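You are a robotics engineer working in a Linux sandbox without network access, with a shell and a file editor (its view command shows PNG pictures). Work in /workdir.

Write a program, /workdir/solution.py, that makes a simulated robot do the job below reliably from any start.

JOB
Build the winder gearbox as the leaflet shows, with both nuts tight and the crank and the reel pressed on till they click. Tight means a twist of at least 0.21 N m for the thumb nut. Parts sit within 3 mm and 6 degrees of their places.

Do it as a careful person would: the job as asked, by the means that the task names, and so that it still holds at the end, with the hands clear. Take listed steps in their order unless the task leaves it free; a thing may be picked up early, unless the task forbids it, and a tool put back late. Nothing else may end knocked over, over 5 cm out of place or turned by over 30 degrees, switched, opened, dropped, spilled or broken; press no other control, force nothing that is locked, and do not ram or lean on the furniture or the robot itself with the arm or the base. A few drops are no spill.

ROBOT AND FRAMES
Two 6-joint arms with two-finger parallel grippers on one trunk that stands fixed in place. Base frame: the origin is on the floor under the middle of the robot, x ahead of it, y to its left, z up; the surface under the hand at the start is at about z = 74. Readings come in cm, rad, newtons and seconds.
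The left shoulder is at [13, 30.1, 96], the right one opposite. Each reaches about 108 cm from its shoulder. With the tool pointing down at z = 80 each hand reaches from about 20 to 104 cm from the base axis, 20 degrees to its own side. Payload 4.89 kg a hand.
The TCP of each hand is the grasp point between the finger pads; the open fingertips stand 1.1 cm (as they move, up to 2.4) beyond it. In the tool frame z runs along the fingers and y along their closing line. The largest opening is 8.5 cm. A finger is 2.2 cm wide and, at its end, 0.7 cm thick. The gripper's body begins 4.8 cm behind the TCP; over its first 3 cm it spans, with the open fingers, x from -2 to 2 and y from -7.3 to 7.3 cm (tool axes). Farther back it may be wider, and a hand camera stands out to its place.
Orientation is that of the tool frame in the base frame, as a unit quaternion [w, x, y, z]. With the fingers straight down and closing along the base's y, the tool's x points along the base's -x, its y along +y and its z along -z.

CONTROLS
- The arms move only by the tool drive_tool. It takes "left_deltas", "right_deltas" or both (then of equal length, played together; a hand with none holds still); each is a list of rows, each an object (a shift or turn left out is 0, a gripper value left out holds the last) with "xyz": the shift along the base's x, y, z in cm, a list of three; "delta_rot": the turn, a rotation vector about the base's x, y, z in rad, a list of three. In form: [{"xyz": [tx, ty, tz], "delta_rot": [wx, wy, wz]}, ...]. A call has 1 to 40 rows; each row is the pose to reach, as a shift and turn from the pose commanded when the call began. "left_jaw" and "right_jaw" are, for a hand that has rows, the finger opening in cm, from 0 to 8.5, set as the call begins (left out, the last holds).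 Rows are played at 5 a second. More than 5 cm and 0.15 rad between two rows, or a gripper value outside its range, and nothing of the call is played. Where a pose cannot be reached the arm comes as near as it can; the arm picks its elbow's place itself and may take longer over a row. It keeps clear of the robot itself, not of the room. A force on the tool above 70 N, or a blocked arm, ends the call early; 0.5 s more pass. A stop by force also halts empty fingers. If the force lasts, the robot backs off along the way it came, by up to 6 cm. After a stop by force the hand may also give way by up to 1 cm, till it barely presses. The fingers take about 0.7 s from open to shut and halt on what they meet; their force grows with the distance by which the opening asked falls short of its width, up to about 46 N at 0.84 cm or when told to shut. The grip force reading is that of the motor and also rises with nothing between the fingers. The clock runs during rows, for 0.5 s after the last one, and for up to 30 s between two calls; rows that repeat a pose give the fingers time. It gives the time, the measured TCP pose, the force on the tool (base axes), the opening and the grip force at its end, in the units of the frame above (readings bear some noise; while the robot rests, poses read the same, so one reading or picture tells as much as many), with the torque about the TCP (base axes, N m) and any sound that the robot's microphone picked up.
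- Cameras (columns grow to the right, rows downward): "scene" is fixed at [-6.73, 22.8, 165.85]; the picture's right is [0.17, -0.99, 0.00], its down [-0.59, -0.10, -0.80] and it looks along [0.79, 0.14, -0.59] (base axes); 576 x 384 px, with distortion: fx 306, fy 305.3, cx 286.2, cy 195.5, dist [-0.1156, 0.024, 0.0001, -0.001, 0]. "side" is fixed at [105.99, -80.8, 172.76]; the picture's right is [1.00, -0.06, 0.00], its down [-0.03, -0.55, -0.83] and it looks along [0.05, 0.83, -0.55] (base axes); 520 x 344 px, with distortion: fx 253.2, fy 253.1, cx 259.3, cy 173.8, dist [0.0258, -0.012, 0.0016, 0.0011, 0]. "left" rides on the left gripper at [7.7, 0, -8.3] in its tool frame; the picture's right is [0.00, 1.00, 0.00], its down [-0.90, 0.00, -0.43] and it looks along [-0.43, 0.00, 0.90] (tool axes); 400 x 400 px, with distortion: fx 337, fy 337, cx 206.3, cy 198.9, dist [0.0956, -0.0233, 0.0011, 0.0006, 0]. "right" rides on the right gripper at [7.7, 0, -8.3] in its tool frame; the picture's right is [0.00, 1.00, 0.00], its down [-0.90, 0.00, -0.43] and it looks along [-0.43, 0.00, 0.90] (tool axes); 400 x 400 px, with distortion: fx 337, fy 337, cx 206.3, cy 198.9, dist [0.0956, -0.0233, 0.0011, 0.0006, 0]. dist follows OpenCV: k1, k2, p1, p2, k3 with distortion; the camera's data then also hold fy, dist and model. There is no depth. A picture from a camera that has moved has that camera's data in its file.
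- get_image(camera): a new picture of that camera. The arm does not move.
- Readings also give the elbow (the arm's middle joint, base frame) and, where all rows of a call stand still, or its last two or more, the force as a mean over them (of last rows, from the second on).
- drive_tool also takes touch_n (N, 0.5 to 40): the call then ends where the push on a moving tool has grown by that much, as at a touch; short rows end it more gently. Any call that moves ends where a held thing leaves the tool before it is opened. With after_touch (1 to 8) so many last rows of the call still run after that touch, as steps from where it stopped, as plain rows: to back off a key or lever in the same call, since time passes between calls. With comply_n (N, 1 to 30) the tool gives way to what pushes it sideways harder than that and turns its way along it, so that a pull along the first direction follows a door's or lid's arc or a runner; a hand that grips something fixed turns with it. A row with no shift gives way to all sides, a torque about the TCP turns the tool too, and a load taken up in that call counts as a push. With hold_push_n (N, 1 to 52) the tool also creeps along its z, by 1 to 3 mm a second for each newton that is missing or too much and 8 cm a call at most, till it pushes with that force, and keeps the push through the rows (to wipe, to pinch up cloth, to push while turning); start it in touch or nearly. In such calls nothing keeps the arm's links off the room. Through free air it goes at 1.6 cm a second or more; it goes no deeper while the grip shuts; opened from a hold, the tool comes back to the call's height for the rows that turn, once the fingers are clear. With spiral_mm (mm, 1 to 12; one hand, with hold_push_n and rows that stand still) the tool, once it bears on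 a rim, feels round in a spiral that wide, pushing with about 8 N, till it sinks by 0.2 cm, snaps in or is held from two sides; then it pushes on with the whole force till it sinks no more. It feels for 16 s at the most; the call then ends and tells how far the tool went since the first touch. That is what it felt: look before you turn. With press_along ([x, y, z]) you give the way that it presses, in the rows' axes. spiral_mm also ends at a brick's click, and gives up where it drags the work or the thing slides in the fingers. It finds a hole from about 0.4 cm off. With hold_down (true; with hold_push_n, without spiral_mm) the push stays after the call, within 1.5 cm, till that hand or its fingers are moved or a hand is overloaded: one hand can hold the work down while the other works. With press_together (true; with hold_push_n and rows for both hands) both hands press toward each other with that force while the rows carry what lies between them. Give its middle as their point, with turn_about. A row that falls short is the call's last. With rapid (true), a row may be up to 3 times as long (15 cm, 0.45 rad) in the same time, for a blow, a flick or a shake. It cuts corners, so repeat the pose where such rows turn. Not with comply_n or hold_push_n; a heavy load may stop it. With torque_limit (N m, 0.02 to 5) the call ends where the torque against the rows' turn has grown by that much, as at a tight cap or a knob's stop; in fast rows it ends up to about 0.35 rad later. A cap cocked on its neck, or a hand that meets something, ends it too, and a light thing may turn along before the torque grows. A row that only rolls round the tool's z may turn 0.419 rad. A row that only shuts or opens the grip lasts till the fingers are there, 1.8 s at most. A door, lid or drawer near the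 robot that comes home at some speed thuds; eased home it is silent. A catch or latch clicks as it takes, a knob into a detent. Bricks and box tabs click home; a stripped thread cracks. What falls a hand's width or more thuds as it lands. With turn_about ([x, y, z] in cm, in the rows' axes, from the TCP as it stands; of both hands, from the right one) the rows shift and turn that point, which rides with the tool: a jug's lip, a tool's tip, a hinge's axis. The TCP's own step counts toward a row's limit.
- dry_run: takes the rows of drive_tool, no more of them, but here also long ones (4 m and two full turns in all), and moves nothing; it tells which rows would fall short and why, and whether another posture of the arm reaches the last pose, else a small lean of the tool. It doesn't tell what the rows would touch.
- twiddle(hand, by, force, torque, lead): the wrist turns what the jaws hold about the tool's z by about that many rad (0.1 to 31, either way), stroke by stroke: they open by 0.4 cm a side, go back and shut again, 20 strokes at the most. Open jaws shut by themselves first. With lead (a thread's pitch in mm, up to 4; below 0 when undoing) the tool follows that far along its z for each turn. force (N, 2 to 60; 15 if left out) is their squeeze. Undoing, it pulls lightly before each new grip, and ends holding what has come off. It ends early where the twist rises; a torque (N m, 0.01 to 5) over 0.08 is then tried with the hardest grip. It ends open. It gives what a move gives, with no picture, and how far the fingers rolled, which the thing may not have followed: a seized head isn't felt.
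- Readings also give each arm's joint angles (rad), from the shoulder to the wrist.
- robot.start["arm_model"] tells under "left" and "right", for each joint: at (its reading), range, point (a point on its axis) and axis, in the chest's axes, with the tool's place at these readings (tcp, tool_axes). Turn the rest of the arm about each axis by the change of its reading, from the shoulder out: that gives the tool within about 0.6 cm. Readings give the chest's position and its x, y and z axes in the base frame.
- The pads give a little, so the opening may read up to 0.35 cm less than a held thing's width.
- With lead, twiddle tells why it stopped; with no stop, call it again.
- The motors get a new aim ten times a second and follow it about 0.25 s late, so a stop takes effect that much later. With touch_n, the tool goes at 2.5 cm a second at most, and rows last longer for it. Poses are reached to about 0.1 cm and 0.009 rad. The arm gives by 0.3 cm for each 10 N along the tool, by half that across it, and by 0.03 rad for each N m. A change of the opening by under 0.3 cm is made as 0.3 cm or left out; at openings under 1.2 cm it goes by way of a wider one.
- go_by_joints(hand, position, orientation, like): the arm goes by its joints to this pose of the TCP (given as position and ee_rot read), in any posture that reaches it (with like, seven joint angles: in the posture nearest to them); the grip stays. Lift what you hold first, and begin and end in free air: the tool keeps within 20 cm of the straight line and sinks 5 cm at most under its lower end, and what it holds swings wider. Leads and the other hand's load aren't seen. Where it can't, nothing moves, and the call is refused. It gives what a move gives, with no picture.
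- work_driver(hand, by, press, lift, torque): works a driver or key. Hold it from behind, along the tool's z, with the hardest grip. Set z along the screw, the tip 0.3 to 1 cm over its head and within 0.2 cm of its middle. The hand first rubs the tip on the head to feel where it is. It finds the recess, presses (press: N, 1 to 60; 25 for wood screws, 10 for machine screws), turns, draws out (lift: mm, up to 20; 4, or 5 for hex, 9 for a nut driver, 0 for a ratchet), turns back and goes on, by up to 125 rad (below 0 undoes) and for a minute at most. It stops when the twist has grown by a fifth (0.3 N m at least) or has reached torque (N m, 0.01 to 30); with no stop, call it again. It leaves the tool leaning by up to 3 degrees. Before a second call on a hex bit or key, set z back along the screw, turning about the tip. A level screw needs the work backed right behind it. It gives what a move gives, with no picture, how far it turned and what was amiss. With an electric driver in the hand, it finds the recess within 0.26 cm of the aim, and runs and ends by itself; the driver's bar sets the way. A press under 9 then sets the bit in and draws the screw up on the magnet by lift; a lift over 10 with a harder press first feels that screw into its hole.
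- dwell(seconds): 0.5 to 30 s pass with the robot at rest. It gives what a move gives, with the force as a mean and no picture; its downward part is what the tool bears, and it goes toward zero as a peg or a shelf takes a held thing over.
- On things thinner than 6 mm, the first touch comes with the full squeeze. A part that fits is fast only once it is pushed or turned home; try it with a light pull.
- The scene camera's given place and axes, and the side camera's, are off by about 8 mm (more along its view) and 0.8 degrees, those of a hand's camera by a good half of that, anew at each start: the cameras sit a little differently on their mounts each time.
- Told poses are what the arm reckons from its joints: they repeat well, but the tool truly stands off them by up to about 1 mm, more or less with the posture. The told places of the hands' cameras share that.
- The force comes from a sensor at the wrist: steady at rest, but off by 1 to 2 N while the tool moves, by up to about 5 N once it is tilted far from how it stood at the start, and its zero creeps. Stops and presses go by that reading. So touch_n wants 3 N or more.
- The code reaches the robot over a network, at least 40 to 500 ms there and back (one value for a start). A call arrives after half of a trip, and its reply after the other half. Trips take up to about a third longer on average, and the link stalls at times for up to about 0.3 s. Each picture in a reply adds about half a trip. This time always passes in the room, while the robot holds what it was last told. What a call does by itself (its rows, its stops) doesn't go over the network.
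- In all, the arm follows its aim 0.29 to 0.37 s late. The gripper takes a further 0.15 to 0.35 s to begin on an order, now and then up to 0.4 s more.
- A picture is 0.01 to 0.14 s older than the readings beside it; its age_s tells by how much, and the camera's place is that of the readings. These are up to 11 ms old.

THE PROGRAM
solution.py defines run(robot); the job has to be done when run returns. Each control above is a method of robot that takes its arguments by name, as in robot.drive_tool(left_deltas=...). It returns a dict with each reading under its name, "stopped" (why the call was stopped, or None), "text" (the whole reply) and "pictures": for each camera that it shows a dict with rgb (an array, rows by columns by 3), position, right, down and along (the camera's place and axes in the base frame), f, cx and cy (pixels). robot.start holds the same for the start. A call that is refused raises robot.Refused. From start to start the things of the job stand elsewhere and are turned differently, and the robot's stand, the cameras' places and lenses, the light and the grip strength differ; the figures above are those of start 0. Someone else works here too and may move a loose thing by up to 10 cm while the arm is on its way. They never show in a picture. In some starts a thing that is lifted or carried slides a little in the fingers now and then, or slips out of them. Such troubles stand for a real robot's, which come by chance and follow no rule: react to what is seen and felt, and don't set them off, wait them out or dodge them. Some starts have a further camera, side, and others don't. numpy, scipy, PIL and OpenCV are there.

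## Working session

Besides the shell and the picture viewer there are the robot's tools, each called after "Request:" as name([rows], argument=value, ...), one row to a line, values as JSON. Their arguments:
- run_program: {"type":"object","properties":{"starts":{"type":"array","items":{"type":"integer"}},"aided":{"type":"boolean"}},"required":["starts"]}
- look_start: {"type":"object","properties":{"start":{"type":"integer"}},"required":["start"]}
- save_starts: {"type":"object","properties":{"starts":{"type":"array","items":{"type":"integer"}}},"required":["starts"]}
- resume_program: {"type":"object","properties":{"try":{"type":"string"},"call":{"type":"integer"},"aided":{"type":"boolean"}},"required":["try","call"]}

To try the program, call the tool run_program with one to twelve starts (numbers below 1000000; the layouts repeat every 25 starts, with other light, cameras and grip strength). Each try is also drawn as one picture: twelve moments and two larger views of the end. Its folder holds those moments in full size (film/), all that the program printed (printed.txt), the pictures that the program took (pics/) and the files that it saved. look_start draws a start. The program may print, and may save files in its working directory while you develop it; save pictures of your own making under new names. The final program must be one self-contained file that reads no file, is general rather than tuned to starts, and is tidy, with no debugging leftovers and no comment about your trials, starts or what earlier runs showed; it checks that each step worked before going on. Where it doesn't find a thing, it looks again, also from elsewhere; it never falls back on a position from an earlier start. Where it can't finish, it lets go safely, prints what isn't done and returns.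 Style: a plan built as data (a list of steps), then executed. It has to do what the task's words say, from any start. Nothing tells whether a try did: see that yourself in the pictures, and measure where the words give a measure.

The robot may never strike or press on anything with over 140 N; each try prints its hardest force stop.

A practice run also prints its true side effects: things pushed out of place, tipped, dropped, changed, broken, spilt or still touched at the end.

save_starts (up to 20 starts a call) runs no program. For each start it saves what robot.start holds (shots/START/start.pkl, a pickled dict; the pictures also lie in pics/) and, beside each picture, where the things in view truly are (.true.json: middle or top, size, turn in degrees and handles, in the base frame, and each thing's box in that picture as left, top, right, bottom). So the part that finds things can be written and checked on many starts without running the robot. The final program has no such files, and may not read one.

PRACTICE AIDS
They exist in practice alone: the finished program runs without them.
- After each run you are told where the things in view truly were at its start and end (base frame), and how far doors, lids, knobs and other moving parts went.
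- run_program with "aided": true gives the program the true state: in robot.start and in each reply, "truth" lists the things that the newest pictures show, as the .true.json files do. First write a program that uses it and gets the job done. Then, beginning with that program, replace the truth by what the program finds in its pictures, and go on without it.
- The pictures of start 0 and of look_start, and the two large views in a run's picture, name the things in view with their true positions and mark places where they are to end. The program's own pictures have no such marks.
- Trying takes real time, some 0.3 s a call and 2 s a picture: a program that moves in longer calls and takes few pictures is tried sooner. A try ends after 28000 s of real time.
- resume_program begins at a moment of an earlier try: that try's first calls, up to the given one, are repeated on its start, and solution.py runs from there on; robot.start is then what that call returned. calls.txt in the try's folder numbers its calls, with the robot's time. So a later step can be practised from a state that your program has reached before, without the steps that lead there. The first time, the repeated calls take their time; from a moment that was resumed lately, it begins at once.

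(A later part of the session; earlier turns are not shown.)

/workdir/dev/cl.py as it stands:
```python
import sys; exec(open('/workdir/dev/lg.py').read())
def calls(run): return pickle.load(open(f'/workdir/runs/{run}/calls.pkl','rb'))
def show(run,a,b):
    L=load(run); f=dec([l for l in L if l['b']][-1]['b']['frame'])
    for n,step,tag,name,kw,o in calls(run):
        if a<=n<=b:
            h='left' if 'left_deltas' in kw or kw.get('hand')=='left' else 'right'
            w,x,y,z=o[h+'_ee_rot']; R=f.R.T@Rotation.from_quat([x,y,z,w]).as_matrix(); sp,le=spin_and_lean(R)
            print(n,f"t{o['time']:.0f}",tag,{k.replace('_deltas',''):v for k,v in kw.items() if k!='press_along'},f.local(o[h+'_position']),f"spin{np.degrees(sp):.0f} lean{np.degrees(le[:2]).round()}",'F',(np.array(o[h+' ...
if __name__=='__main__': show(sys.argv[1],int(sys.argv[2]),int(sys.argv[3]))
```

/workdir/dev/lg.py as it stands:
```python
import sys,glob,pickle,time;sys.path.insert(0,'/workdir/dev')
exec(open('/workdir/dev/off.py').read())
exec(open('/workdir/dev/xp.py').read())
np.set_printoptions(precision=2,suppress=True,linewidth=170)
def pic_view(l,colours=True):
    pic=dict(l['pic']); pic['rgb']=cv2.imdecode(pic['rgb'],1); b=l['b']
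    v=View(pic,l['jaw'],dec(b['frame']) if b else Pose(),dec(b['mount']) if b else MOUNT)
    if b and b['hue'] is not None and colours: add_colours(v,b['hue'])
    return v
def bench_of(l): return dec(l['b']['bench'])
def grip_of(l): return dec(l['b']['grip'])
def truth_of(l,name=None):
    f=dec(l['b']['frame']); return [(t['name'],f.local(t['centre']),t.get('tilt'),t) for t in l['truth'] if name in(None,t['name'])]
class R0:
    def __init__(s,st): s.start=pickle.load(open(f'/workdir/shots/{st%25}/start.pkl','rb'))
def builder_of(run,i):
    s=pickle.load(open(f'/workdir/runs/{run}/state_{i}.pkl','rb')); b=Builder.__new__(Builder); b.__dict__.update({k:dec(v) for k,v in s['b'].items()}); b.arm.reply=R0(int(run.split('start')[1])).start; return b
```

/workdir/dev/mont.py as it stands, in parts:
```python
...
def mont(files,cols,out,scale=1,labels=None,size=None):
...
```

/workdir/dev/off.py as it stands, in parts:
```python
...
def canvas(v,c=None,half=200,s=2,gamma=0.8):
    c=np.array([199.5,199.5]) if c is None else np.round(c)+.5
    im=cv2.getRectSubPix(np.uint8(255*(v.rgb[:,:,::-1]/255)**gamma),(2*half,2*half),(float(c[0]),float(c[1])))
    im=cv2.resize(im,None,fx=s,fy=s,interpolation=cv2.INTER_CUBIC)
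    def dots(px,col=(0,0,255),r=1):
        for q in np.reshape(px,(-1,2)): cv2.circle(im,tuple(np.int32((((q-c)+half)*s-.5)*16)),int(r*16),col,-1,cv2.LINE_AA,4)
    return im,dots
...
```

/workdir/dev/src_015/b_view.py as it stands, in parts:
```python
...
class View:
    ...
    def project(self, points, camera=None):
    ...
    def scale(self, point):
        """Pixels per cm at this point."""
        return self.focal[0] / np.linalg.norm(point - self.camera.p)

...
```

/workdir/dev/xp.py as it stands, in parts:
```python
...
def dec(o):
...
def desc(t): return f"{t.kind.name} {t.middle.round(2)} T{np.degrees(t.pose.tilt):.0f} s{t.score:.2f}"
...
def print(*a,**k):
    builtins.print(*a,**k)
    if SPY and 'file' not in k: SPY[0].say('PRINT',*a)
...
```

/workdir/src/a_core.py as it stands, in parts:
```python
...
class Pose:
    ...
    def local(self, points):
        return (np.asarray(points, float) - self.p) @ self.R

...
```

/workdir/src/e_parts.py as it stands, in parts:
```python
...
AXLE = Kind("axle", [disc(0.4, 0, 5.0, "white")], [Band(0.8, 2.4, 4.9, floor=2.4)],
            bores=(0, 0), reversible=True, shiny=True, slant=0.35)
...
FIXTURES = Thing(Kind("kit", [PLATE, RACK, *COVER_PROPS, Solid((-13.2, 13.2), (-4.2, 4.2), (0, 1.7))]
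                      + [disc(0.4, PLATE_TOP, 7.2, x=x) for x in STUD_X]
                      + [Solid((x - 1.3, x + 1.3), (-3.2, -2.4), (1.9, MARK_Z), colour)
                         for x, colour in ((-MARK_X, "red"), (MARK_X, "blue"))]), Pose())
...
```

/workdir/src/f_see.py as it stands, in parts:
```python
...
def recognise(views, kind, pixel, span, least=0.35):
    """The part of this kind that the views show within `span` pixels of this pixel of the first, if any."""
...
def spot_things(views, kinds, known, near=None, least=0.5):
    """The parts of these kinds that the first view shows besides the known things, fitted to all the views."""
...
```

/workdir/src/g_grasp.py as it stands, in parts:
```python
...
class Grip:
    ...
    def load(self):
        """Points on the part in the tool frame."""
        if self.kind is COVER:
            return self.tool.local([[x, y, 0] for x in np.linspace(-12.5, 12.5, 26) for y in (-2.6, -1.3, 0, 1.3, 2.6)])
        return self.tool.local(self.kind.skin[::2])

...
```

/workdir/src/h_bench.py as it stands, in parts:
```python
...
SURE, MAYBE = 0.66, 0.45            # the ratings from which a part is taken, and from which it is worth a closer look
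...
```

Request:
run_program(starts=[0,2,4,9,11,13,17,22], aided=true)

```text
start 0: the program ran to its end; ended at 3855 s after 1441 calls; force stops 0; side effects: none; picture: runs/019_start0/film.png
truly, at the start (base frame, cm): crank gear middle [81.2, 56.6, 77.5], turned 162.0 degrees; short spacer middle [57.5, 10.5, 75.5], turned -35.0 degrees; long spacer middle [64.8, 16.8, 76.0], turned 104.0 degrees; double gear middle [87.9, 47.6, 76.0], turned -70.0 degrees; double gear middle [100.2, 58.7, 75.7], turned -79.0 degrees; reel gear middle [73.3, 51.1, 76.5], turned -157.0 degrees; short spacer middle [55.2, 8.6, 75.5], turned -20.0 degrees; metal pillar middle [60.7, 15.7, 76.5], turned -59.0 degrees; metal pillar middle [54.2, 4.9, 75.5], turned 18.0 degrees; acrylic cover middle [81.0, 27.9, 76.5], turned -135.0 degrees; thumb nut middle [52.9, 32.2, 75.2], turned 38.0 degrees; thumb nut middle [54.5, 20.6, 75.7], turned 120.0 degrees; crank middle [45.3, 22.0, 75.9], turned 105.0 degrees; take-up reel middle [89.2, 25.8, 75.8], turned 49.0 degrees; address label middle [52.5, -3.7, 81.5], turned -135.0 degrees; label feeder middle [55.9, -7.1, 77.7], turned -135.0 degrees
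truly, at the end (base frame, cm): steel axle middle [91.8, 57.2, 75.4], turned -165.0 degrees; crank gear middle [81.2, 56.6, 77.5], turned 162.0 degrees; double gear middle [87.9, 47.6, 76.0], turned -70.0 degrees; double gear middle [100.2, 58.7, 75.7], turned -79.0 degrees; reel gear middle [73.3, 51.1, 76.5], turned -157.0 degrees; metal pillar middle [60.7, 15.7, 76.5], turned -59.0 degrees; metal pillar middle [54.2, 4.9, 75.5], turned 18.0 degrees; acrylic cover middle [81.0, 27.9, 76.5], turned -135.0 degrees; thumb nut middle [54.5, 20.6, 75.7], turned 120.0 degrees; crank middle [45.3, 22.0, 75.9], turned 105.0 degrees; take-up reel middle [89.2, 25.8, 75.8], turned 50.0 degrees; dice pack middle [110.3, 55.2, 74.9], turned -131.0 degrees; gearbox kit board middle [75.3, 33.6, 75.1], turned -135.0 degrees; gearbox base middle [72.5, 36.4, 78.6], turned -135.0 degrees; motor lead middle [114.1, 80.0, 74.3]; address label middle [52.5, -3.7, 81.5], turned -135.0 degrees
fetch: the fingers did not get down to the axle
fetch: the fingers cannot get at the axle
fetch: the fingers closed to 0.00 cm, which is not the axle
fetch: the axle is no longer where it was
fetch: the axle is no longer where it was
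fetch: the fingers closed to 0.00 cm, which is not the axle
fetch: the axle is no longer where it was
fetch: the fingers closed to 0.00 cm, which is not the axle
fetch: the fingers closed to 0.00 cm, which is not the axle
fetch: a move was cut short (stopped in row 1 (left hand): the held thing left the tool)
fetch: the fingers closed to 0.00 cm, which is not the axle
FAILED k (most recent call last):
  File "solution.py", line 1851, in run
    b.persist('fetch',b.fetch,PLAN[k]); g=b.grip
    ~~~~~~~~~^^^^^^^^^^^^^^^^^^^^^^^^^
  File "solution.py", line 1703, in persist
    raise Failure("too many attempts have failed")
<run_path>.Failure: too many attempts have failed

start 2: the program ran to its end; ended at 243 s after 131 calls; force stops 0; side effects: none; picture: runs/019_start2/film.png
truly, at the start (base frame, cm): steel axle middle [97.2, -44.0, 77.5], turned -180.0 degrees; steel axle middle [93.2, -44.0, 77.5], turned -180.0 degrees; steel axle middle [89.2, -44.0, 77.5], turned -180.0 degrees; crank gear middle [93.4, -18.3, 76.9], turned -54.0 degrees; short spacer middle [55.7, -21.4, 75.5], turned 14.0 degrees; long spacer middle [73.0, -19.7, 75.0], turned 173.0 degrees; double gear middle [84.6, -21.4, 76.0], turned 8.0 degrees; double gear middle [102.6, -20.8, 76.0], turned -86.0 degrees; reel gear middle [104.9, -27.8, 76.5], turned -12.0 degrees; metal pillar middle [38.8, -25.4, 76.5], turned 35.0 degrees; metal pillar middle [45.6, -38.9, 76.5], turned 60.0 degrees; acrylic cover middle [72.0, -42.5, 76.5], turned -180.0 degrees; thumb nut middle [37.3, -29.9, 75.3], turned 52.0 degrees; thumb nut middle [53.4, -38.8, 75.7], turned -53.0 degrees; crank middle [48.0, -26.8, 75.9], turned 68.0 degrees; take-up reel middle [52.8, -52.8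, 75.1], turned 147.0 degrees
truly, at the end (base frame, cm): steel axle middle [69.5, -41.1, 75.4], turned -149.0 degrees; steel axle middle [91.2, -34.8, 75.4], turned 37.0 degrees; steel axle middle [86.7, -43.3, 75.4], turned 130.0 degrees; crank gear middle [93.5, -18.3, 76.9], turned -54.0 degrees; short spacer middle [55.7, -21.4, 75.5], turned 14.0 degrees; long spacer middle [73.0, -19.7, 75.0], turned 173.0 degrees; double gear middle [84.6, -21.4, 76.0], turned 8.0 degrees; double gear middle [102.6, -20.8, 76.0], turned -86.0 degrees; reel gear middle [104.9, -27.8, 76.5], turned -12.0 degrees; metal pillar middle [38.8, -25.4, 76.5], turned 35.0 degrees; metal pillar middle [45.6, -38.9, 76.5], turned 60.0 degrees; acrylic cover middle [67.4, -39.8, 76.2], turned 164.0 degrees; thumb nut middle [37.3, -29.9, 75.3], turned 51.0 degrees; thumb nut middle [53.4, -38.8, 75.7], turned -53.0 degrees; crank middle [48.0, -26.8, 75.9], turned 68.0 degrees; take-up reel middle [52.8, -52.8, 75.1], turned 147.0 degrees
ok

start 4: the program ran to its end; ended at 266 s after 131 calls; force stops 0; side effects: none; picture: runs/019_start4/film.png
truly, at the start (base frame, cm): steel axle middle [102.7, 40.4, 77.5], turned -135.0 degrees; steel axle middle [99.8, 37.6, 77.5], turned -135.0 degrees; steel axle middle [97.0, 34.8, 77.5], turned -135.0 degrees; steel axle middle [94.2, 32.0, 77.5], turned -135.0 degrees; crank gear middle [98.6, 49.8, 77.5], turned -19.0 degrees; short spacer middle [55.9, 17.2, 75.5], turned 95.0 degrees; long spacer middle [55.2, 1.0, 76.0], turned 94.0 degrees; double gear middle [92.8, 41.2, 76.0], turned -91.0 degrees; double gear middle [95.7, 56.1, 75.7], turned 36.0 degrees; reel gear middle [88.6, 49.3, 76.5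], turned 118.0 degrees; short spacer middle [54.1, 20.7, 75.5], turned 118.0 degrees; metal pillar middle [63.5, 30.4, 76.5], turned 169.0 degrees; metal pillar middle [44.9, 9.5, 76.5], turned 89.0 degrees; acrylic cover middle [81.0, 20.9, 76.5], turned -135.0 degrees; thumb nut middle [67.9, 35.1, 75.7], turned -140.0 degrees; thumb nut middle [52.7, 12.8, 75.7], turned -173.0 degrees
truly, at the end (base frame, cm): steel axle middle [91.2, 32.2, 75.4], turned -134.0 degrees; steel axle middle [74.6, 30.9, 77.4], turned -4.0 degrees; steel axle middle [85.7, 34.2, 77.5], turned -112.0 degrees; steel axle middle [88.6, 35.2, 75.4], turned -73.0 degrees; crank gear middle [98.6, 49.8, 77.5], turned -19.0 degrees; short spacer middle [55.9, 17.2, 75.5], turned 95.0 degrees; double gear middle [92.8, 41.2, 76.0], turned -91.0 degrees; double gear middle [95.7, 56.1, 75.7], turned 36.0 degrees; reel gear middle [88.6, 49.3, 76.5], turned 118.0 degrees; short spacer middle [54.1, 20.7, 75.5], turned 118.0 degrees; metal pillar middle [63.5, 30.4, 76.5], turned 169.0 degrees; metal pillar middle [44.9, 9.5, 76.5], turned 89.0 degrees; acrylic cover middle [77.8, 23.8, 76.9], turned -150.0 degrees; thumb nut middle [67.9, 35.1, 75.7], turned -140.0 degrees; thumb nut middle [52.7, 12.8, 75.7], turned -173.0 degrees; crank middle [58.5, 27.8, 75.9], turned -66.0 degrees
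ok

start 9: the program ran to its end; ended at 289 s after 132 calls; force stops 0; side effects: none; picture: runs/019_start9/film.png
truly, at the start (base frame, cm): crank gear middle [68.8, 52.8, 77.5], turned 113.0 degrees; short spacer middle [41.2, 25.7, 75.5], turned -123.0 degrees; long spacer middle [55.3, 38.7, 76.0], turned -27.0 degrees; double gear middle [76.9, 58.7, 76.0], turned 141.0 degrees; double gear middle [97.1, 56.9, 76.0], turned 61.0 degrees; reel gear middle [87.3, 46.2, 76.5], turned -30.0 degrees; metal pillar middle [48.0, 35.9, 74.9], turned 45.0 degrees; metal pillar middle [57.6, 27.6, 76.5], turned 73.0 degrees; acrylic cover middle [77.4, 31.5, 76.5], turned -135.0 degrees; thumb nut middle [38.6, 21.1, 75.2], turned 158.0 degrees; thumb nut middle [45.9, 15.9, 75.7], turned -59.0 degrees; crank middle [52.2, 21.8, 75.9], turned 71.0 degrees; take-up reel middle [76.1, 17.8, 75.1], turned -51.0 degrees; address label middle [49.0, -0.2, 81.5], turned -135.0 degrees; label feeder middle [52.4, -3.6, 77.7], turned -135.0 degrees; gearbox base middle [68.9, 40.0, 78.6], turned -135.0 degrees
truly, at the end (base frame, cm): steel axle middle [78.6, 42.0, 75.4], turned 169.0 degrees; steel axle middle [67.0, 39.4, 79.5], turned -118.0 degrees; steel axle middle [80.4, 44.3, 77.5], turned -115.0 degrees; steel axle middle [92.6, 49.9, 75.4], turned -172.0 degrees; short spacer middle [41.2, 25.7, 75.5], turned -123.0 degrees; long spacer middle [55.3, 38.7, 76.0], turned -27.0 degrees; double gear middle [76.9, 58.7, 76.0], turned 141.0 degrees; double gear middle [97.1, 56.9, 76.0], turned 61.0 degrees; reel gear middle [87.3, 46.2, 76.5], turned -30.0 degrees; short spacer middle [63.9, 24.6, 75.5], turned 158.0 degrees; metal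 pillar middle [48.0, 35.9, 74.9], turned 45.0 degrees; metal pillar middle [57.6, 27.6, 76.5], turned 73.0 degrees; acrylic cover middle [71.3, 26.9, 76.6], turned -110.0 degrees; thumb nut middle [38.6, 21.1, 75.2], turned 158.0 degrees; thumb nut middle [45.9, 15.9, 75.7], turned -59.0 degrees; crank middle [52.2, 21.8, 75.9], turned 71.0 degrees
ok

start 11: the program ran to its end; ended at 269 s after 131 calls; force stops 0; side effects: none; picture: runs/019_start11/film.png
truly, at the start (base frame, cm): steel axle middle [99.8, 37.6, 77.5], turned -135.0 degrees; steel axle middle [97.0, 34.8, 77.5], turned -135.0 degrees; steel axle middle [94.2, 32.0, 77.5], turned -135.0 degrees; crank gear middle [103.5, 49.2, 76.9], turned 54.0 degrees; long spacer middle [63.2, 29.1, 76.0], turned 11.0 degrees; double gear middle [84.5, 41.4, 76.0], turned -117.0 degrees; double gear middle [90.2, 35.8, 76.0], turned -149.0 degrees; reel gear middle [67.5, 41.0, 76.1], turned 149.0 degrees; short spacer middle [54.0, 21.4, 75.5], turned -91.0 degrees; metal pillar middle [46.9, 16.5, 76.5], turned 33.0 degrees; metal pillar middle [54.4, 2.8, 76.5], turned -94.0 degrees; acrylic cover middle [81.0, 20.9, 76.5], turned -135.0 degrees; thumb nut middle [63.1, 8.6, 75.7], turned -53.0 degrees; thumb nut middle [51.4, 11.0, 75.7], turned -172.0 degrees; crank middle [57.7, 14.6, 75.9], turned -172.0 degrees; take-up reel middle [62.8, -1.8, 76.1], turned -112.0 degrees
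truly, at the end (base frame, cm): steel axle middle [71.6, 38.3, 75.4], turned -50.0 degrees; steel axle middle [71.7, 30.2, 77.4], turned -106.0 degrees; steel axle middle [88.1, 32.6, 77.5], turned -102.0 degrees; steel axle middle [93.4, 34.7, 76.5], turned -143.0 degrees; crank gear middle [103.5, 49.2, 76.9], turned 54.0 degrees; long spacer middle [63.2, 29.1, 76.0], turned 11.0 degrees; double gear middle [84.5, 41.4, 76.0], turned -116.0 degrees; double gear middle [90.2, 35.8, 76.0], turned -149.0 degrees; reel gear middle [67.5, 41.0, 76.1], turned 149.0 degrees; metal pillar middle [46.9, 16.5, 76.5], turned 33.0 degrees; metal pillar middle [54.4, 2.8, 76.5], turned -94.0 degrees; acrylic cover middle [73.9, 21.8, 77.0], turned -114.0 degrees; thumb nut middle [63.1, 8.6, 75.7], turned -53.0 degrees; thumb nut middle [51.4, 11.0, 75.7], turned -171.0 degrees; crank middle [57.7, 14.6, 75.9], turned -172.0 degrees; take-up reel middle [62.8, -1.8, 76.1], turned -112.0 degrees
ok

start 13: the program ran to its end; ended at 142 s after 61 calls; force stops 0; side effects: none; picture: runs/019_start13/film.png
truly, at the start (base frame, cm): steel axle middle [102.7, 40.4, 77.5], turned -135.0 degrees; steel axle middle [99.8, 37.6, 77.5], turned -135.0 degrees; steel axle middle [97.0, 34.8, 77.5], turned -135.0 degrees; steel axle middle [94.2, 32.0, 77.5], turned -135.0 degrees; crank gear middle [81.2, 49.1, 77.5], turned 9.0 degrees; short spacer middle [70.0, 38.3, 75.5], turned 28.0 degrees; long spacer middle [51.2, 23.9, 75.0], turned 22.0 degrees; double gear middle [87.5, 41.0, 76.0], turned 89.0 degrees; double gear middle [95.4, 56.7, 75.6], turned 4.0 degrees; reel gear middle [102.6, 49.7, 76.2], turned -115.0 degrees; short spacer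 middle [57.1, 17.0, 75.5], turned -130.0 degrees; metal pillar middle [43.6, 16.0, 75.5], turned 92.0 degrees; metal pillar middle [55.8, 11.4, 76.5], turned 147.0 degrees; acrylic cover middle [81.0, 20.9, 76.5], turned -135.0 degrees; thumb nut middle [48.8, 14.8, 75.7], turned 72.0 degrees; thumb nut middle [63.8, 35.8, 75.3], turned 180.0 degrees
truly, at the end (base frame, cm): steel axle middle [102.7, 40.4, 77.5], turned -135.0 degrees; steel axle middle [99.8, 37.6, 77.5], turned -135.0 degrees; steel axle middle [84.3, 31.0, 77.5], turned -103.0 degrees; steel axle middle [89.5, 33.3, 75.4], turned -87.0 degrees; crank gear middle [81.2, 49.1, 77.5], turned 9.0 degrees; short spacer middle [70.0, 38.3, 75.5], turned 28.0 degrees; long spacer middle [51.2, 23.9, 75.0], turned 22.0 degrees; double gear middle [87.5, 41.0, 76.0], turned 89.0 degrees; double gear middle [95.4, 56.7, 75.6], turned 4.0 degrees; reel gear middle [102.6, 49.7, 76.2], turned -115.0 degrees; short spacer middle [57.1, 17.0, 75.5], turned -130.0 degrees; metal pillar middle [43.6, 16.0, 75.5], turned 92.0 degrees; metal pillar middle [55.8, 11.4, 76.5], turned 147.0 degrees; acrylic cover middle [81.0, 20.9, 76.5], turned -135.0 degrees; thumb nut middle [48.8, 14.8, 75.7], turned 72.0 degrees; thumb nut middle [63.8, 35.8, 75.3], turned 180.0 degrees
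FAILED 1365, in travel
    self.move(over_start, settle=0)
    ~~~~~~~~~^^^^^^^^^^^^^^^^^^^^^^
  File "solution.py", line 1341, in move
    raise Trouble(f"a move was cut short ({stopped.split(';')[0]})")
<run_path>.Trouble: a move was cut short (stopped in row 3 (left hand): the held thing left the tool)

start 17: the program ran to its end; ended at 254 s after 131 calls; force stops 0; side effects: none; picture: runs/019_start17/film.png
truly, at the start (base frame, cm): steel axle middle [102.7, 40.4, 77.5], turned -135.0 degrees; steel axle middle [99.8, 37.6, 77.5], turned -135.0 degrees; steel axle middle [97.0, 34.8, 77.5], turned -135.0 degrees; steel axle middle [94.2, 32.0, 77.5], turned -135.0 degrees; crank gear middle [86.3, 45.5, 77.5], turned -167.0 degrees; short spacer middle [53.2, 3.7, 75.5], turned 17.0 degrees; long spacer middle [58.8, 24.2, 76.0], turned 119.0 degrees; double gear middle [89.8, 39.6, 76.0], turned -135.0 degrees; double gear middle [96.2, 46.0, 76.0], turned -115.0 degrees; reel gear middle [83.8, 56.2, 76.3], turned 63.0 degrees; short spacer middle [61.2, 15.6, 75.5], turned 4.0 degrees; metal pillar middle [41.5, 14.6, 75.5], turned 40.0 degrees; metal pillar middle [56.3, 30.9, 74.9], turned -135.0 degrees; acrylic cover middle [81.0, 20.9, 76.5], turned -135.0 degrees; thumb nut middle [65.7, 10.5, 75.7], turned 17.0 degrees; thumb nut middle [73.9, 41.1, 75.7], turned 143.0 degrees
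truly, at the end (base frame, cm): steel axle middle [82.7, 30.8, 75.4], turned -107.0 degrees; steel axle middle [75.4, 29.9, 79.5], turned -106.0 degrees; steel axle middle [82.0, 28.9, 75.4], turned -80.0 degrees; steel axle middle [93.2, 34.6, 77.5], turned -91.0 degrees; crank gear middle [86.3, 45.5, 77.5], turned -167.0 degrees; short spacer middle [53.2, 3.7, 75.5], turned 17.0 degrees; long spacer middle [58.8, 24.2, 76.0], turned 119.0 degrees; double gear middle [89.8, 39.6, 76.0], turned -135.0 degrees; double gear middle [96.2, 46.0, 76.0], turned -115.0 degrees; short spacer middle [61.2, 15.6, 75.5], turned 4.0 degrees; metal pillar middle [41.5, 14.6, 75.5], turned 40.0 degrees; metal pillar middle [56.3, 30.9, 74.9], turned -135.0 degrees; acrylic cover middle [75.8, 22.5, 76.2], turned -129.0 degrees; thumb nut middle [65.7, 10.5, 75.7], turned 17.0 degrees; thumb nut middle [73.9, 41.1, 75.7], turned 143.0 degrees; crank middle [47.7, 11.6, 75.9], turned 47.0 degrees
ok

start 22: the program ran to its end; ended at 202 s after 91 calls; force stops 0; side effects: none; picture: runs/019_start22/film.png
truly, at the start (base frame, cm): steel axle middle [102.7, 40.4, 77.5], turned -135.0 degrees; steel axle middle [99.8, 37.6, 77.5], turned -135.0 degrees; steel axle middle [97.0, 34.8, 77.5], turned -135.0 degrees; steel axle middle [94.2, 32.0, 77.5], turned -135.0 degrees; crank gear middle [93.3, 39.8, 77.5], turned 110.0 degrees; long spacer middle [67.8, 15.1, 76.0], turned 121.0 degrees; double gear middle [69.2, 38.6, 76.0], turned 128.0 degrees; double gear middle [97.7, 51.8, 76.0], turned -138.0 degrees; reel gear middle [89.8, 58.8, 76.5], turned -173.0 degrees; short spacer middle [61.2, 28.0, 75.5], turned -28.0 degrees; metal pillar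 middle [53.4, 28.6, 74.9], turned 44.0 degrees; metal pillar middle [45.6, 20.6, 74.9], turned -138.0 degrees; acrylic cover middle [81.0, 20.9, 76.5], turned -135.0 degrees; thumb nut middle [64.0, 33.3, 75.7], turned 121.0 degrees; thumb nut middle [44.4, 14.6, 75.7], turned 116.0 degrees; crank middle [54.9, 6.8, 75.9], turned 161.0 degrees
truly, at the end (base frame, cm): steel axle middle [85.0, 34.7, 77.5], turned -99.0 degrees; steel axle middle [82.5, 31.0, 77.5], turned -92.0 degrees; steel axle middle [92.0, 34.6, 76.0], turned -117.0 degrees; crank gear middle [93.3, 39.8, 77.5], turned 110.0 degrees; long spacer middle [67.8, 15.1, 76.0], turned 121.0 degrees; double gear middle [69.2, 38.6, 76.0], turned 128.0 degrees; double gear middle [97.7, 51.8, 76.0], turned -137.0 degrees; reel gear middle [89.8, 58.8, 76.5], turned -173.0 degrees; metal pillar middle [53.4, 28.6, 74.9], turned 44.0 degrees; metal pillar middle [45.6, 20.6, 74.9], turned -138.0 degrees; acrylic cover middle [81.0, 20.8, 76.5], turned -135.0 degrees; thumb nut middle [64.0, 33.3, 75.7], turned 121.0 degrees; thumb nut middle [44.4, 14.6, 75.7], turned 116.0 degrees; crank middle [54.9, 6.8, 75.9], turned 161.0 degrees; take-up reel middle [71.7, 0.9, 75.7], turned -15.0 degrees; gearbox kit board middle [75.3, 26.5, 75.1], turned -135.0 degrees
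FAILED 1365, in travel
    self.move(over_start, settle=0)
    ~~~~~~~~~^^^^^^^^^^^^^^^^^^^^^^
  File "solution.py", line 1341, in move
    raise Trouble(f"a move was cut short ({stopped.split(';')[0]})")
<run_path>.Trouble: a move was cut short (stopped in row 1 (left hand): the held thing left the tool)
```

```bash
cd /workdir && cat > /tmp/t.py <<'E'
exec(open('/workdir/dev/lg.py').read())
ims=[];labs=[]
for st in (2,4,9,11,17):
    L=load(f'019_start{st}')
    for l in L:
        if l['name']=='close' and 'axle' in l['part']['name']:
            v=pic_view(l,False); c=dec(l['b']['frame']).local(l['part']['centre']); im,d=canvas(v,v.project(c),60,1.6,1.0); ims.append(im); labs.append(f"{st} T{l['part'].get('tilt')} z{c[2]:.1f}")
mont(ims,8,'/workdir/dev/a.png',labels=labs); print(L[-3]['part'])
E
python3 /tmp/t.py
```

```text
{'name': 'steel axle', 'centre': [93.2, 34.6, 77.5], 'size': [0.8, 0.8, 5.0], 'yaw': -91.0, 'tilt': 0, 'foot_top_z': [75.0, 80.0]}
```

View /workdir/dev/a.png

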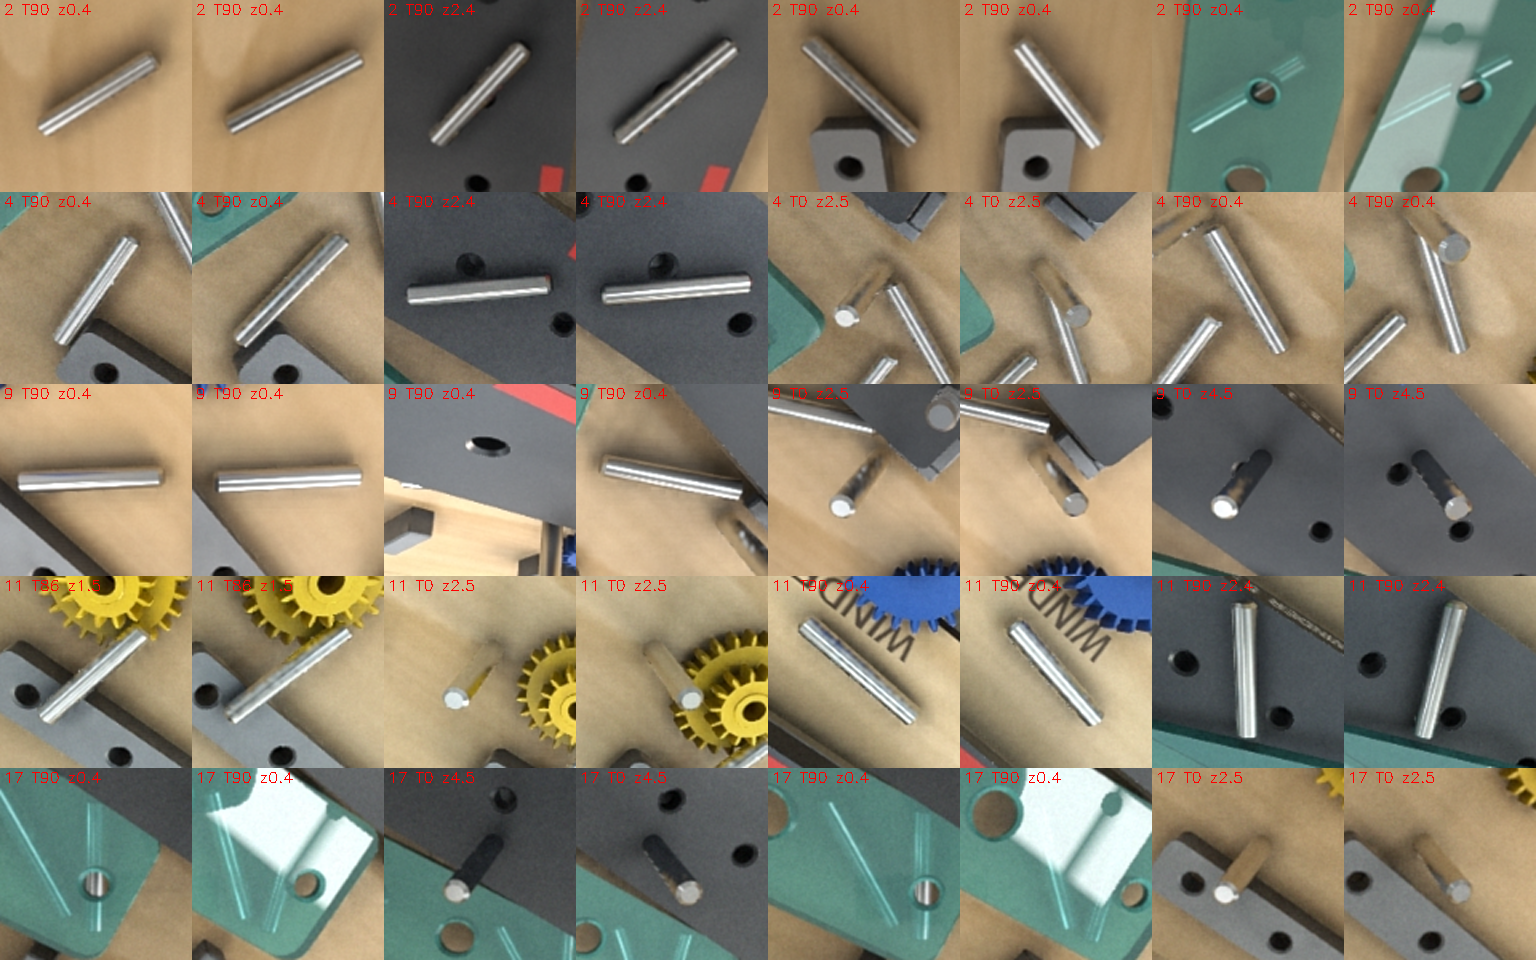

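```bash
cd /workdir && cat > dev/t_ax2.py <<'E'
exec(open('/workdir/dev/lg.py').read())
ims=[];labs=[]
for st in (2,4,9,11,17):
    L=load(f'019_start{st}'); C=[l for l in L if l['name']=='close' and 'axle' in l['part']['name']]
    for a,b in zip(C[::2],C[1::2]):
        vs=[pic_view(a),pic_view(b)]; c=dec(a['b']['frame']).local(a['part']['centre'])
        t=recognise(vs,AXLE,vs[0].project(c),int(vs[0].scale(c)*2))
        f=spot_things(vs,[AXLE],[FIXTURES],None,MAYBE)
        print(st,c,a['part']['tilt'],t and (desc(t),(c-t.middle).round(2)),'| spot',[(round(float(np.linalg.norm(x.middle-c)),1),round(x.score,2)) for x in f])
        for v in vs:
            im,d=canvas(v,v.project(c),60,1.6,1.0); p=np.round(v.project(c))+.5
            m=cv2.resize(cv2.getRectSubPix(np.float32(v.colours[AXLE.colours[0]]),(120,120),tuple(p)),None,fx=1.6,fy=1.6); ims.append(np.uint8(255*m)[...,None].repeat(3,-1))
mont(ims,8,'/workdir/dev/a.png')
E
python3 dev/t_ax2.py
```

```text
2 [-19.27   4.37   0.41] 90 ('axle [-19.24   4.17   0.27] T85 s0.63', array([-0.03,  0.2 ,  0.15])) | spot [(0.2, 0.62)]
2 [-1.77 -0.03  2.41] 90 ('axle [-1.78  0.04  2.68] T88 s0.53', array([ 0.01, -0.07, -0.26])) | spot []
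2 [-14.77  12.87   0.41] 90 ('axle [-14.81  12.79   0.47] T86 s0.49', array([ 0.04,  0.07, -0.06])) | spot [(1.9, 0.47)]
2 [ 2.43 10.67  0.41] 90 None | spot []
4 [-15.13  11.19   0.39] 90 ('axle [-15.22  11.37   0.62] T86 s0.53', array([ 0.1 , -0.18, -0.23])) | spot [(0.3, 0.53), (3.9, 0.66)]
4 [-2.49  0.35  2.39] 90 ('axle [-2.56  0.49  2.38] T85 s0.61', array([ 0.07, -0.14,  0.01])) | spot []
4 [-12.66   5.88   2.49] 0 ('axle [-12.21   6.38   2.45] T18 s0.76', array([-0.46, -0.5 ,  0.04])) | spot [(0.7, 0.59)]
4 [-15.42   7.23   0.39] 90 ('axle [-15.47   7.27   0.55] T87 s0.61', array([ 0.05, -0.03, -0.16])) | spot [(4.0, 0.57), (3.9, 0.74), (0.2, 0.61)]
9 [-23.81   9.63   0.39] 90 ('axle [-23.86   9.61   0.43] T80 s0.57', array([ 0.05,  0.02, -0.04])) | spot [(3.2, 0.55), (0.1, 0.57)]
9 [-8.32  5.31  0.39] 90 None | spot []
9 [-11.22   4.96   2.49] 0 ('axle [-11.07   4.97   2.35] T3 s0.73', array([-0.15, -0.01,  0.14])) | spot [(9.1, 0.57)]
9 [ 1.72 -1.05  4.49] 0 ('axle [1.22 3.15 1.89] T89 s0.36', array([ 0.5, -4.2,  2.6])) | spot []
11 [-18.58  10.96   1.48] 86 ('axle [-16.29  10.2    2.51] T21 s0.58', array([-2.29,  0.76, -1.03])) | spot [(1.4, 0.52)]
11 [-13.35   8.7    2.48] 0 ('axle [-13.18   8.67   2.41] T3 s0.77', array([-0.17,  0.03,  0.07])) | spot []
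11 [-5.7  -6.99  0.38] 90 ('axle [-5.86 -6.89  0.33] T84 s0.56', array([ 0.16, -0.1 ,  0.05])) | spot [(0.2, 0.56)]
11 [-0.05 -1.19  2.38] 90 ('axle [ 0.2  -3.65  2.89] T34 s0.43', array([-0.24,  2.46, -0.51])) | spot []
17 [-8.23  6.1   0.41] 90 ('axle [-7.87  6.84  0.93] T39 s0.42', array([-0.36, -0.74, -0.52])) | spot []
17 [-2.44  1.57  4.51] 0 ('axle [-2.5   3.22  4.87] T38 s0.50', array([ 0.07, -1.65, -0.36])) | spot [(2.4, 0.49)]
17 [-6.39  6.95  0.41] 90 ('axle [-6.71 10.13 -1.02] T40 s0.23', array([ 0.32, -3.18,  1.43])) | spot []
17 [-18.34  10.85   2.51] 0 ('axle [-18.27  14.34   1.19] T90 s0.48', array([-0.07, -3.5 ,  1.32])) | spot []
```

View /workdir/dev/a.png

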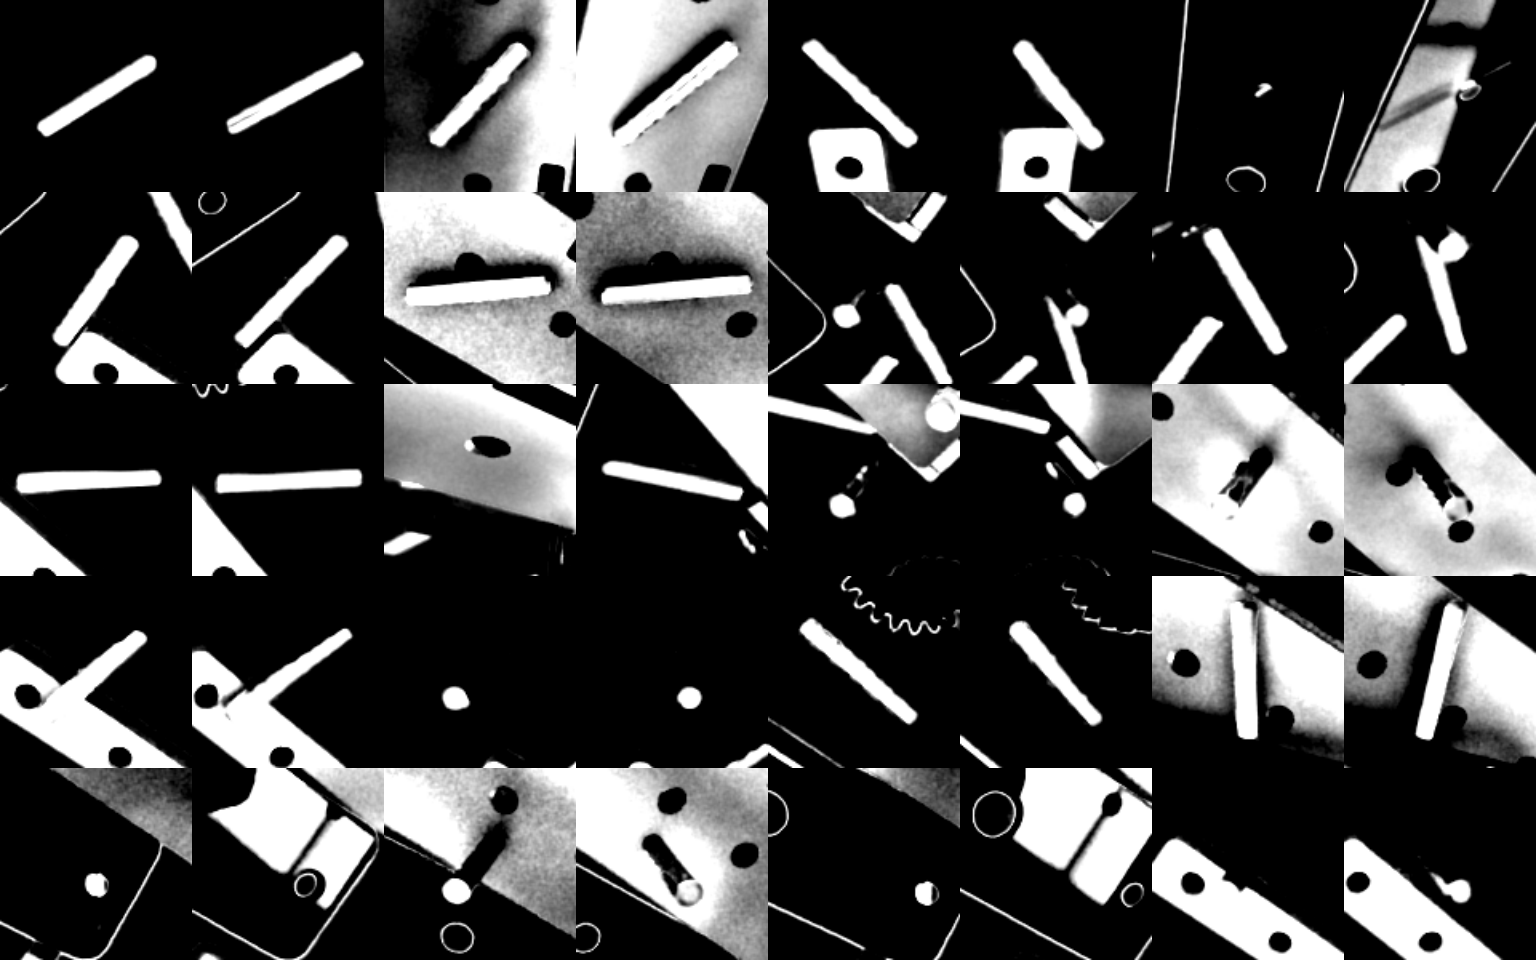

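```bash
cd /workdir && cat > dev/t_slip.py <<'E'
exec(open('/workdir/dev/cl.py').read().split("if __name__")[0])
import glob
for d in sorted(sum((glob.glob('/workdir/runs/'+g+'/calls.pkl') for g in sys.argv[1:]),[])):
    run=d.split('/')[-2]; C=calls(run); L=load(run); f=dec([l for l in L if l['b']][-1]['b']['frame']); last=None; n_grips=0
    for n,step,tag,name,kw,o in C:
        h='left' if 'left_deltas' in kw or kw.get('hand')=='left' else 'right'; p=f.local(o[h+'_position'])
        if kw.get(h+'_jaw')==0 and tag.endswith('pick') and o[h+'_gripper_width']>.3: last=(o['time'],p); n_grips+=1
        if 'left the tool' in o['text']: print(run,step,'grip#',n_grips,tag[-30:],f"dt{o['time']-last[0]:.1f}",'from',last[1],'moved',p-last[1])
E
python3 dev/t_slip.py '018*' '019*'; grep -h "slid in the fingers\|no longer where" runs/018_*/printed.txt | sort | uniq -c
```

```text
018_start10 6 grip# 7 fit/fetch/put_down/travel dt6.2 from [36.57 -1.33  1.73] moved [-10.26   1.59   3.01]
018_start10 10 grip# 16 fit/lower/travel dt3.0 from [-22.08  -4.97   3.67] moved [-0.    0.01  9.55]
018_start22 1 grip# 2 fit/lower/travel dt2.8 from [-21.18  13.57   5.15] moved [ 0.16 -0.13  4.46]
018_start8 5 grip# 6 fit/lower/travel dt2.9 from [27.66 -3.57  2.5 ] moved [ 0.03 -0.03  9.37]
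018_start8 7 grip# 9 fit/lower/travel dt4.7 from [-19.56   5.01   3.52] moved [ 9.61 -2.77  9.39]
019_start0 -1 grip# 10 fetch/put_down/travel dt2.6 from [-28.57   2.42   2.89] moved [-0.01  0.02  4.48]
019_start13 -1 grip# 3 travel dt2.7 from [-24.99  13.4    5.05] moved [-0.02 -0.01  9.56]
019_start22 -1 grip# 5 travel dt2.0 from [ 0.08 12.07  2.66] moved [-0.04  0.07  1.57]
      2 fit the axle at x = +5.7 cm: the axle is no longer where it was
      1 fit the double gear at x = +1.9 cm: the double gear is no longer where it was
      1 fit the long spacer at x = +5.7 cm: the long spacer is no longer where it was
```

```bash
cd /workdir && cat > /tmp/t.py <<'E'
exec(open('/workdir/dev/cl.py').read().split("if __name__")[0])
L=load('018_start15'); ims=[]
for i in (71,81,85,86,89,90):
    l=L[i]; v=pic_view(l,False); im,d=canvas(v,None,200,1.25); ims.append(im); print(i,l['name'],[(t[0],t[1].round(2).tolist(),t[2],t[3].get('yaw')) for t in truth_of(l) if t[0] in('reel gear','acrylic cover','crank gear','gearbox base')])
mont(ims,3,'/workdir/dev/a.png')
show('018_start15',341,352)
for n,step,tag,name,kw,o in calls('018_start15'):
    if 341<=n<=352: print(n,o['left_torque'],end=' ')
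E
python3 /tmp/t.py | cut -c1-330
```

```text
71 fit/let_go [('crank gear', [-5.7, -0.06, 4.51], 0, 118.0), ('reel gear', [5.75, -0.03, 5.51], 0, -136.0), ('acrylic cover', [-0.08, 11.97, 1.51], 0, -135.0), ('gearbox base', [0.03, 0.02, 3.61], 0, -135.0)]
81 fit/let_go [('crank gear', [-5.7, -0.06, 4.51], 0, 118.0), ('reel gear', [5.75, -0.03, 5.51], 0, -136.0), ('acrylic cover', [-0.08, 11.97, 1.51], 0, -135.0), ('gearbox base', [0.03, 0.02, 3.61], 0, -135.0)]
85 fit/lower [('crank gear', [-5.7, -0.06, 4.51], 0, 118.0), ('reel gear', [5.75, -0.03, 5.51], 0, -136.0), ('acrylic cover', [-0.12, 0.02, 9.31], 0, -135.0), ('gearbox base', [0.03, 0.02, 3.61], 0, -135.0)]
86 fit/fetch/pick/pick/find/inspect/inspect [('crank gear', [-5.7, -0.06, 4.51], 0, 118.0), ('reel gear', [5.5, 12.06, 2.11], 15, -135.0), ('acrylic cover', [-0.22, 11.97, 2.01], 3, -135.0)]
89 fit/lower [('crank gear', [-5.7, -0.06, 4.51], 0, 118.0), ('reel gear', [5.57, 12.13, 2.21], 15, -134.0), ('acrylic cover', [0.1, -0.05, 9.81], 3, 45.0), ('gearbox base', [-0.05, -0.05, 3.61], 0, -135.0)]
90 fit/let_go [('crank gear', [-5.7, -0.06, 4.51], 0, 118.0), ('reel gear', [5.57, 12.13, 2.21], 15, -134.0), ('acrylic cover', [0.03, 0.02, 5.41], 0, 45.0)]
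341 t648 fit/lower {'touch_n': 5, 'left': 3} [0.07 0.02 9.25] spin0 lean[-1.  0.] F [-0.5 -0.5 -1.3] w5.20 
342 t651 fit/lower {'touch_n': 5, 'left': 17} [0.12 0.01 7.78] spin0 lean[-1. -0.] F [-0.9 -0.6 -0.1] w5.20 stopped in row 11 (left hand): the force on the tool changed by as much as was asked
343 t660 fit/lower {'hold_push_n': 10, 'spiral_mm': 4, 'left': 3} [0.1  0.02 7.3 ] spin-0 lean[-1. -1.] F [ 0.3 -0.4  0. ] w5.20 the left tool went since the first touch: [-0.01, 0.02, -0.35] stopped in row 3 (left hand): it sank and bears
344 t662 fit/lower {'touch_n': 5, 'left': 7} [0.1  0.02 7.3 ] spin-0 lean[-1. -1.] F [-0.3 -0.3  0.4] w5.20 stopped in row 3 (left hand): the force on the tool changed by as much as was asked
345 t668 fit/lower {'hold_push_n': 10, 'spiral_mm': 6, 'left': 3} [ 0.15 -0.04  7.24] spin-0 lean[-1. -1.] F [-0.7 -0.1  0. ] w5.20 the left tool went since the first touch: [-0.06, 0.01, -0.06] stopped in row 3 (left hand): it sank and bears
346 t670 fit/lower {'touch_n': 5, 'left': 6} [ 0.14 -0.02  7.24] spin-0 lean[-1. -1.] F [-0.4 -0.4  0.3] w5.20 stopped in row 3 (left hand): the force on the tool changed by as much as was asked
347 t677 fit/lower {'hold_push_n': 10, 'spiral_mm': 6, 'left': 3} [ 0.16 -0.01  7.15] spin0 lean[-0. -1.] F [-1.2 -0.5  0.2] w5.20 the left tool went since the first touch: [-0.06, -0.01, -0.09] stopped in row 3 (left hand): it sank and bear
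348 t678 fit/lower {'touch_n': 5, 'left': 6} [0.15 0.   7.15] spin0 lean[-0. -1.] F [-1.1 -0.8  0.5] w5.20 stopped in row 4 (left hand): the force on the tool changed by as much as was asked
349 t685 fit/lower {'hold_push_n': 10, 'spiral_mm': 6, 'left': 3} [ 0.19 -0.07  7.1 ] spin0 lean[ 0. -0.] F [-1.5  0.6 -0.1] w5.20 the left tool went since the first touch: [-0.1, 0.02, -0.06] stopped in row 3 (left hand): it sank and bears 
350 t686 recover/recover {'left': 3} [ 0.18 -0.05  9.11] spin-0 lean[ 0. -0.] F [-0.5  0.2 -1.8] w5.20 
351 t687 recover/recover/put_down/travel {'left': 1} [ 0.2  -0.04 11.13] spin-0 lean[ 0. -0.] F [-0.8 -0.1 -2. ] w5.20 
352 t690 recover/recover/put_down/travel {'left': 9} [ 0.11 12.    5.16] spin-0 lean[-0. -0.] F [-1.3 -0.2 -1.4] w5.20 
341 [-0.09, 0.02, 0.02] 342 [-0.17, 0.08, 0.0] 343 [0.03, 0.01, 0.06] 344 [-0.02, 0.06, 0.04] 345 [-0.08, 0.09, -0.01] 346 [-0.01, 0.01, 0.02] 347 [-0.14, 0.06, -0.05] 348 [-0.12, 0.07, -0.03] 349 [0.09, -0.08, 0.21] 350 [-0.01, 0.07, -0.01] 351 [-0.07, 0.08, -0.02] 352 [-0.13, 0.12, 0.01] 
```

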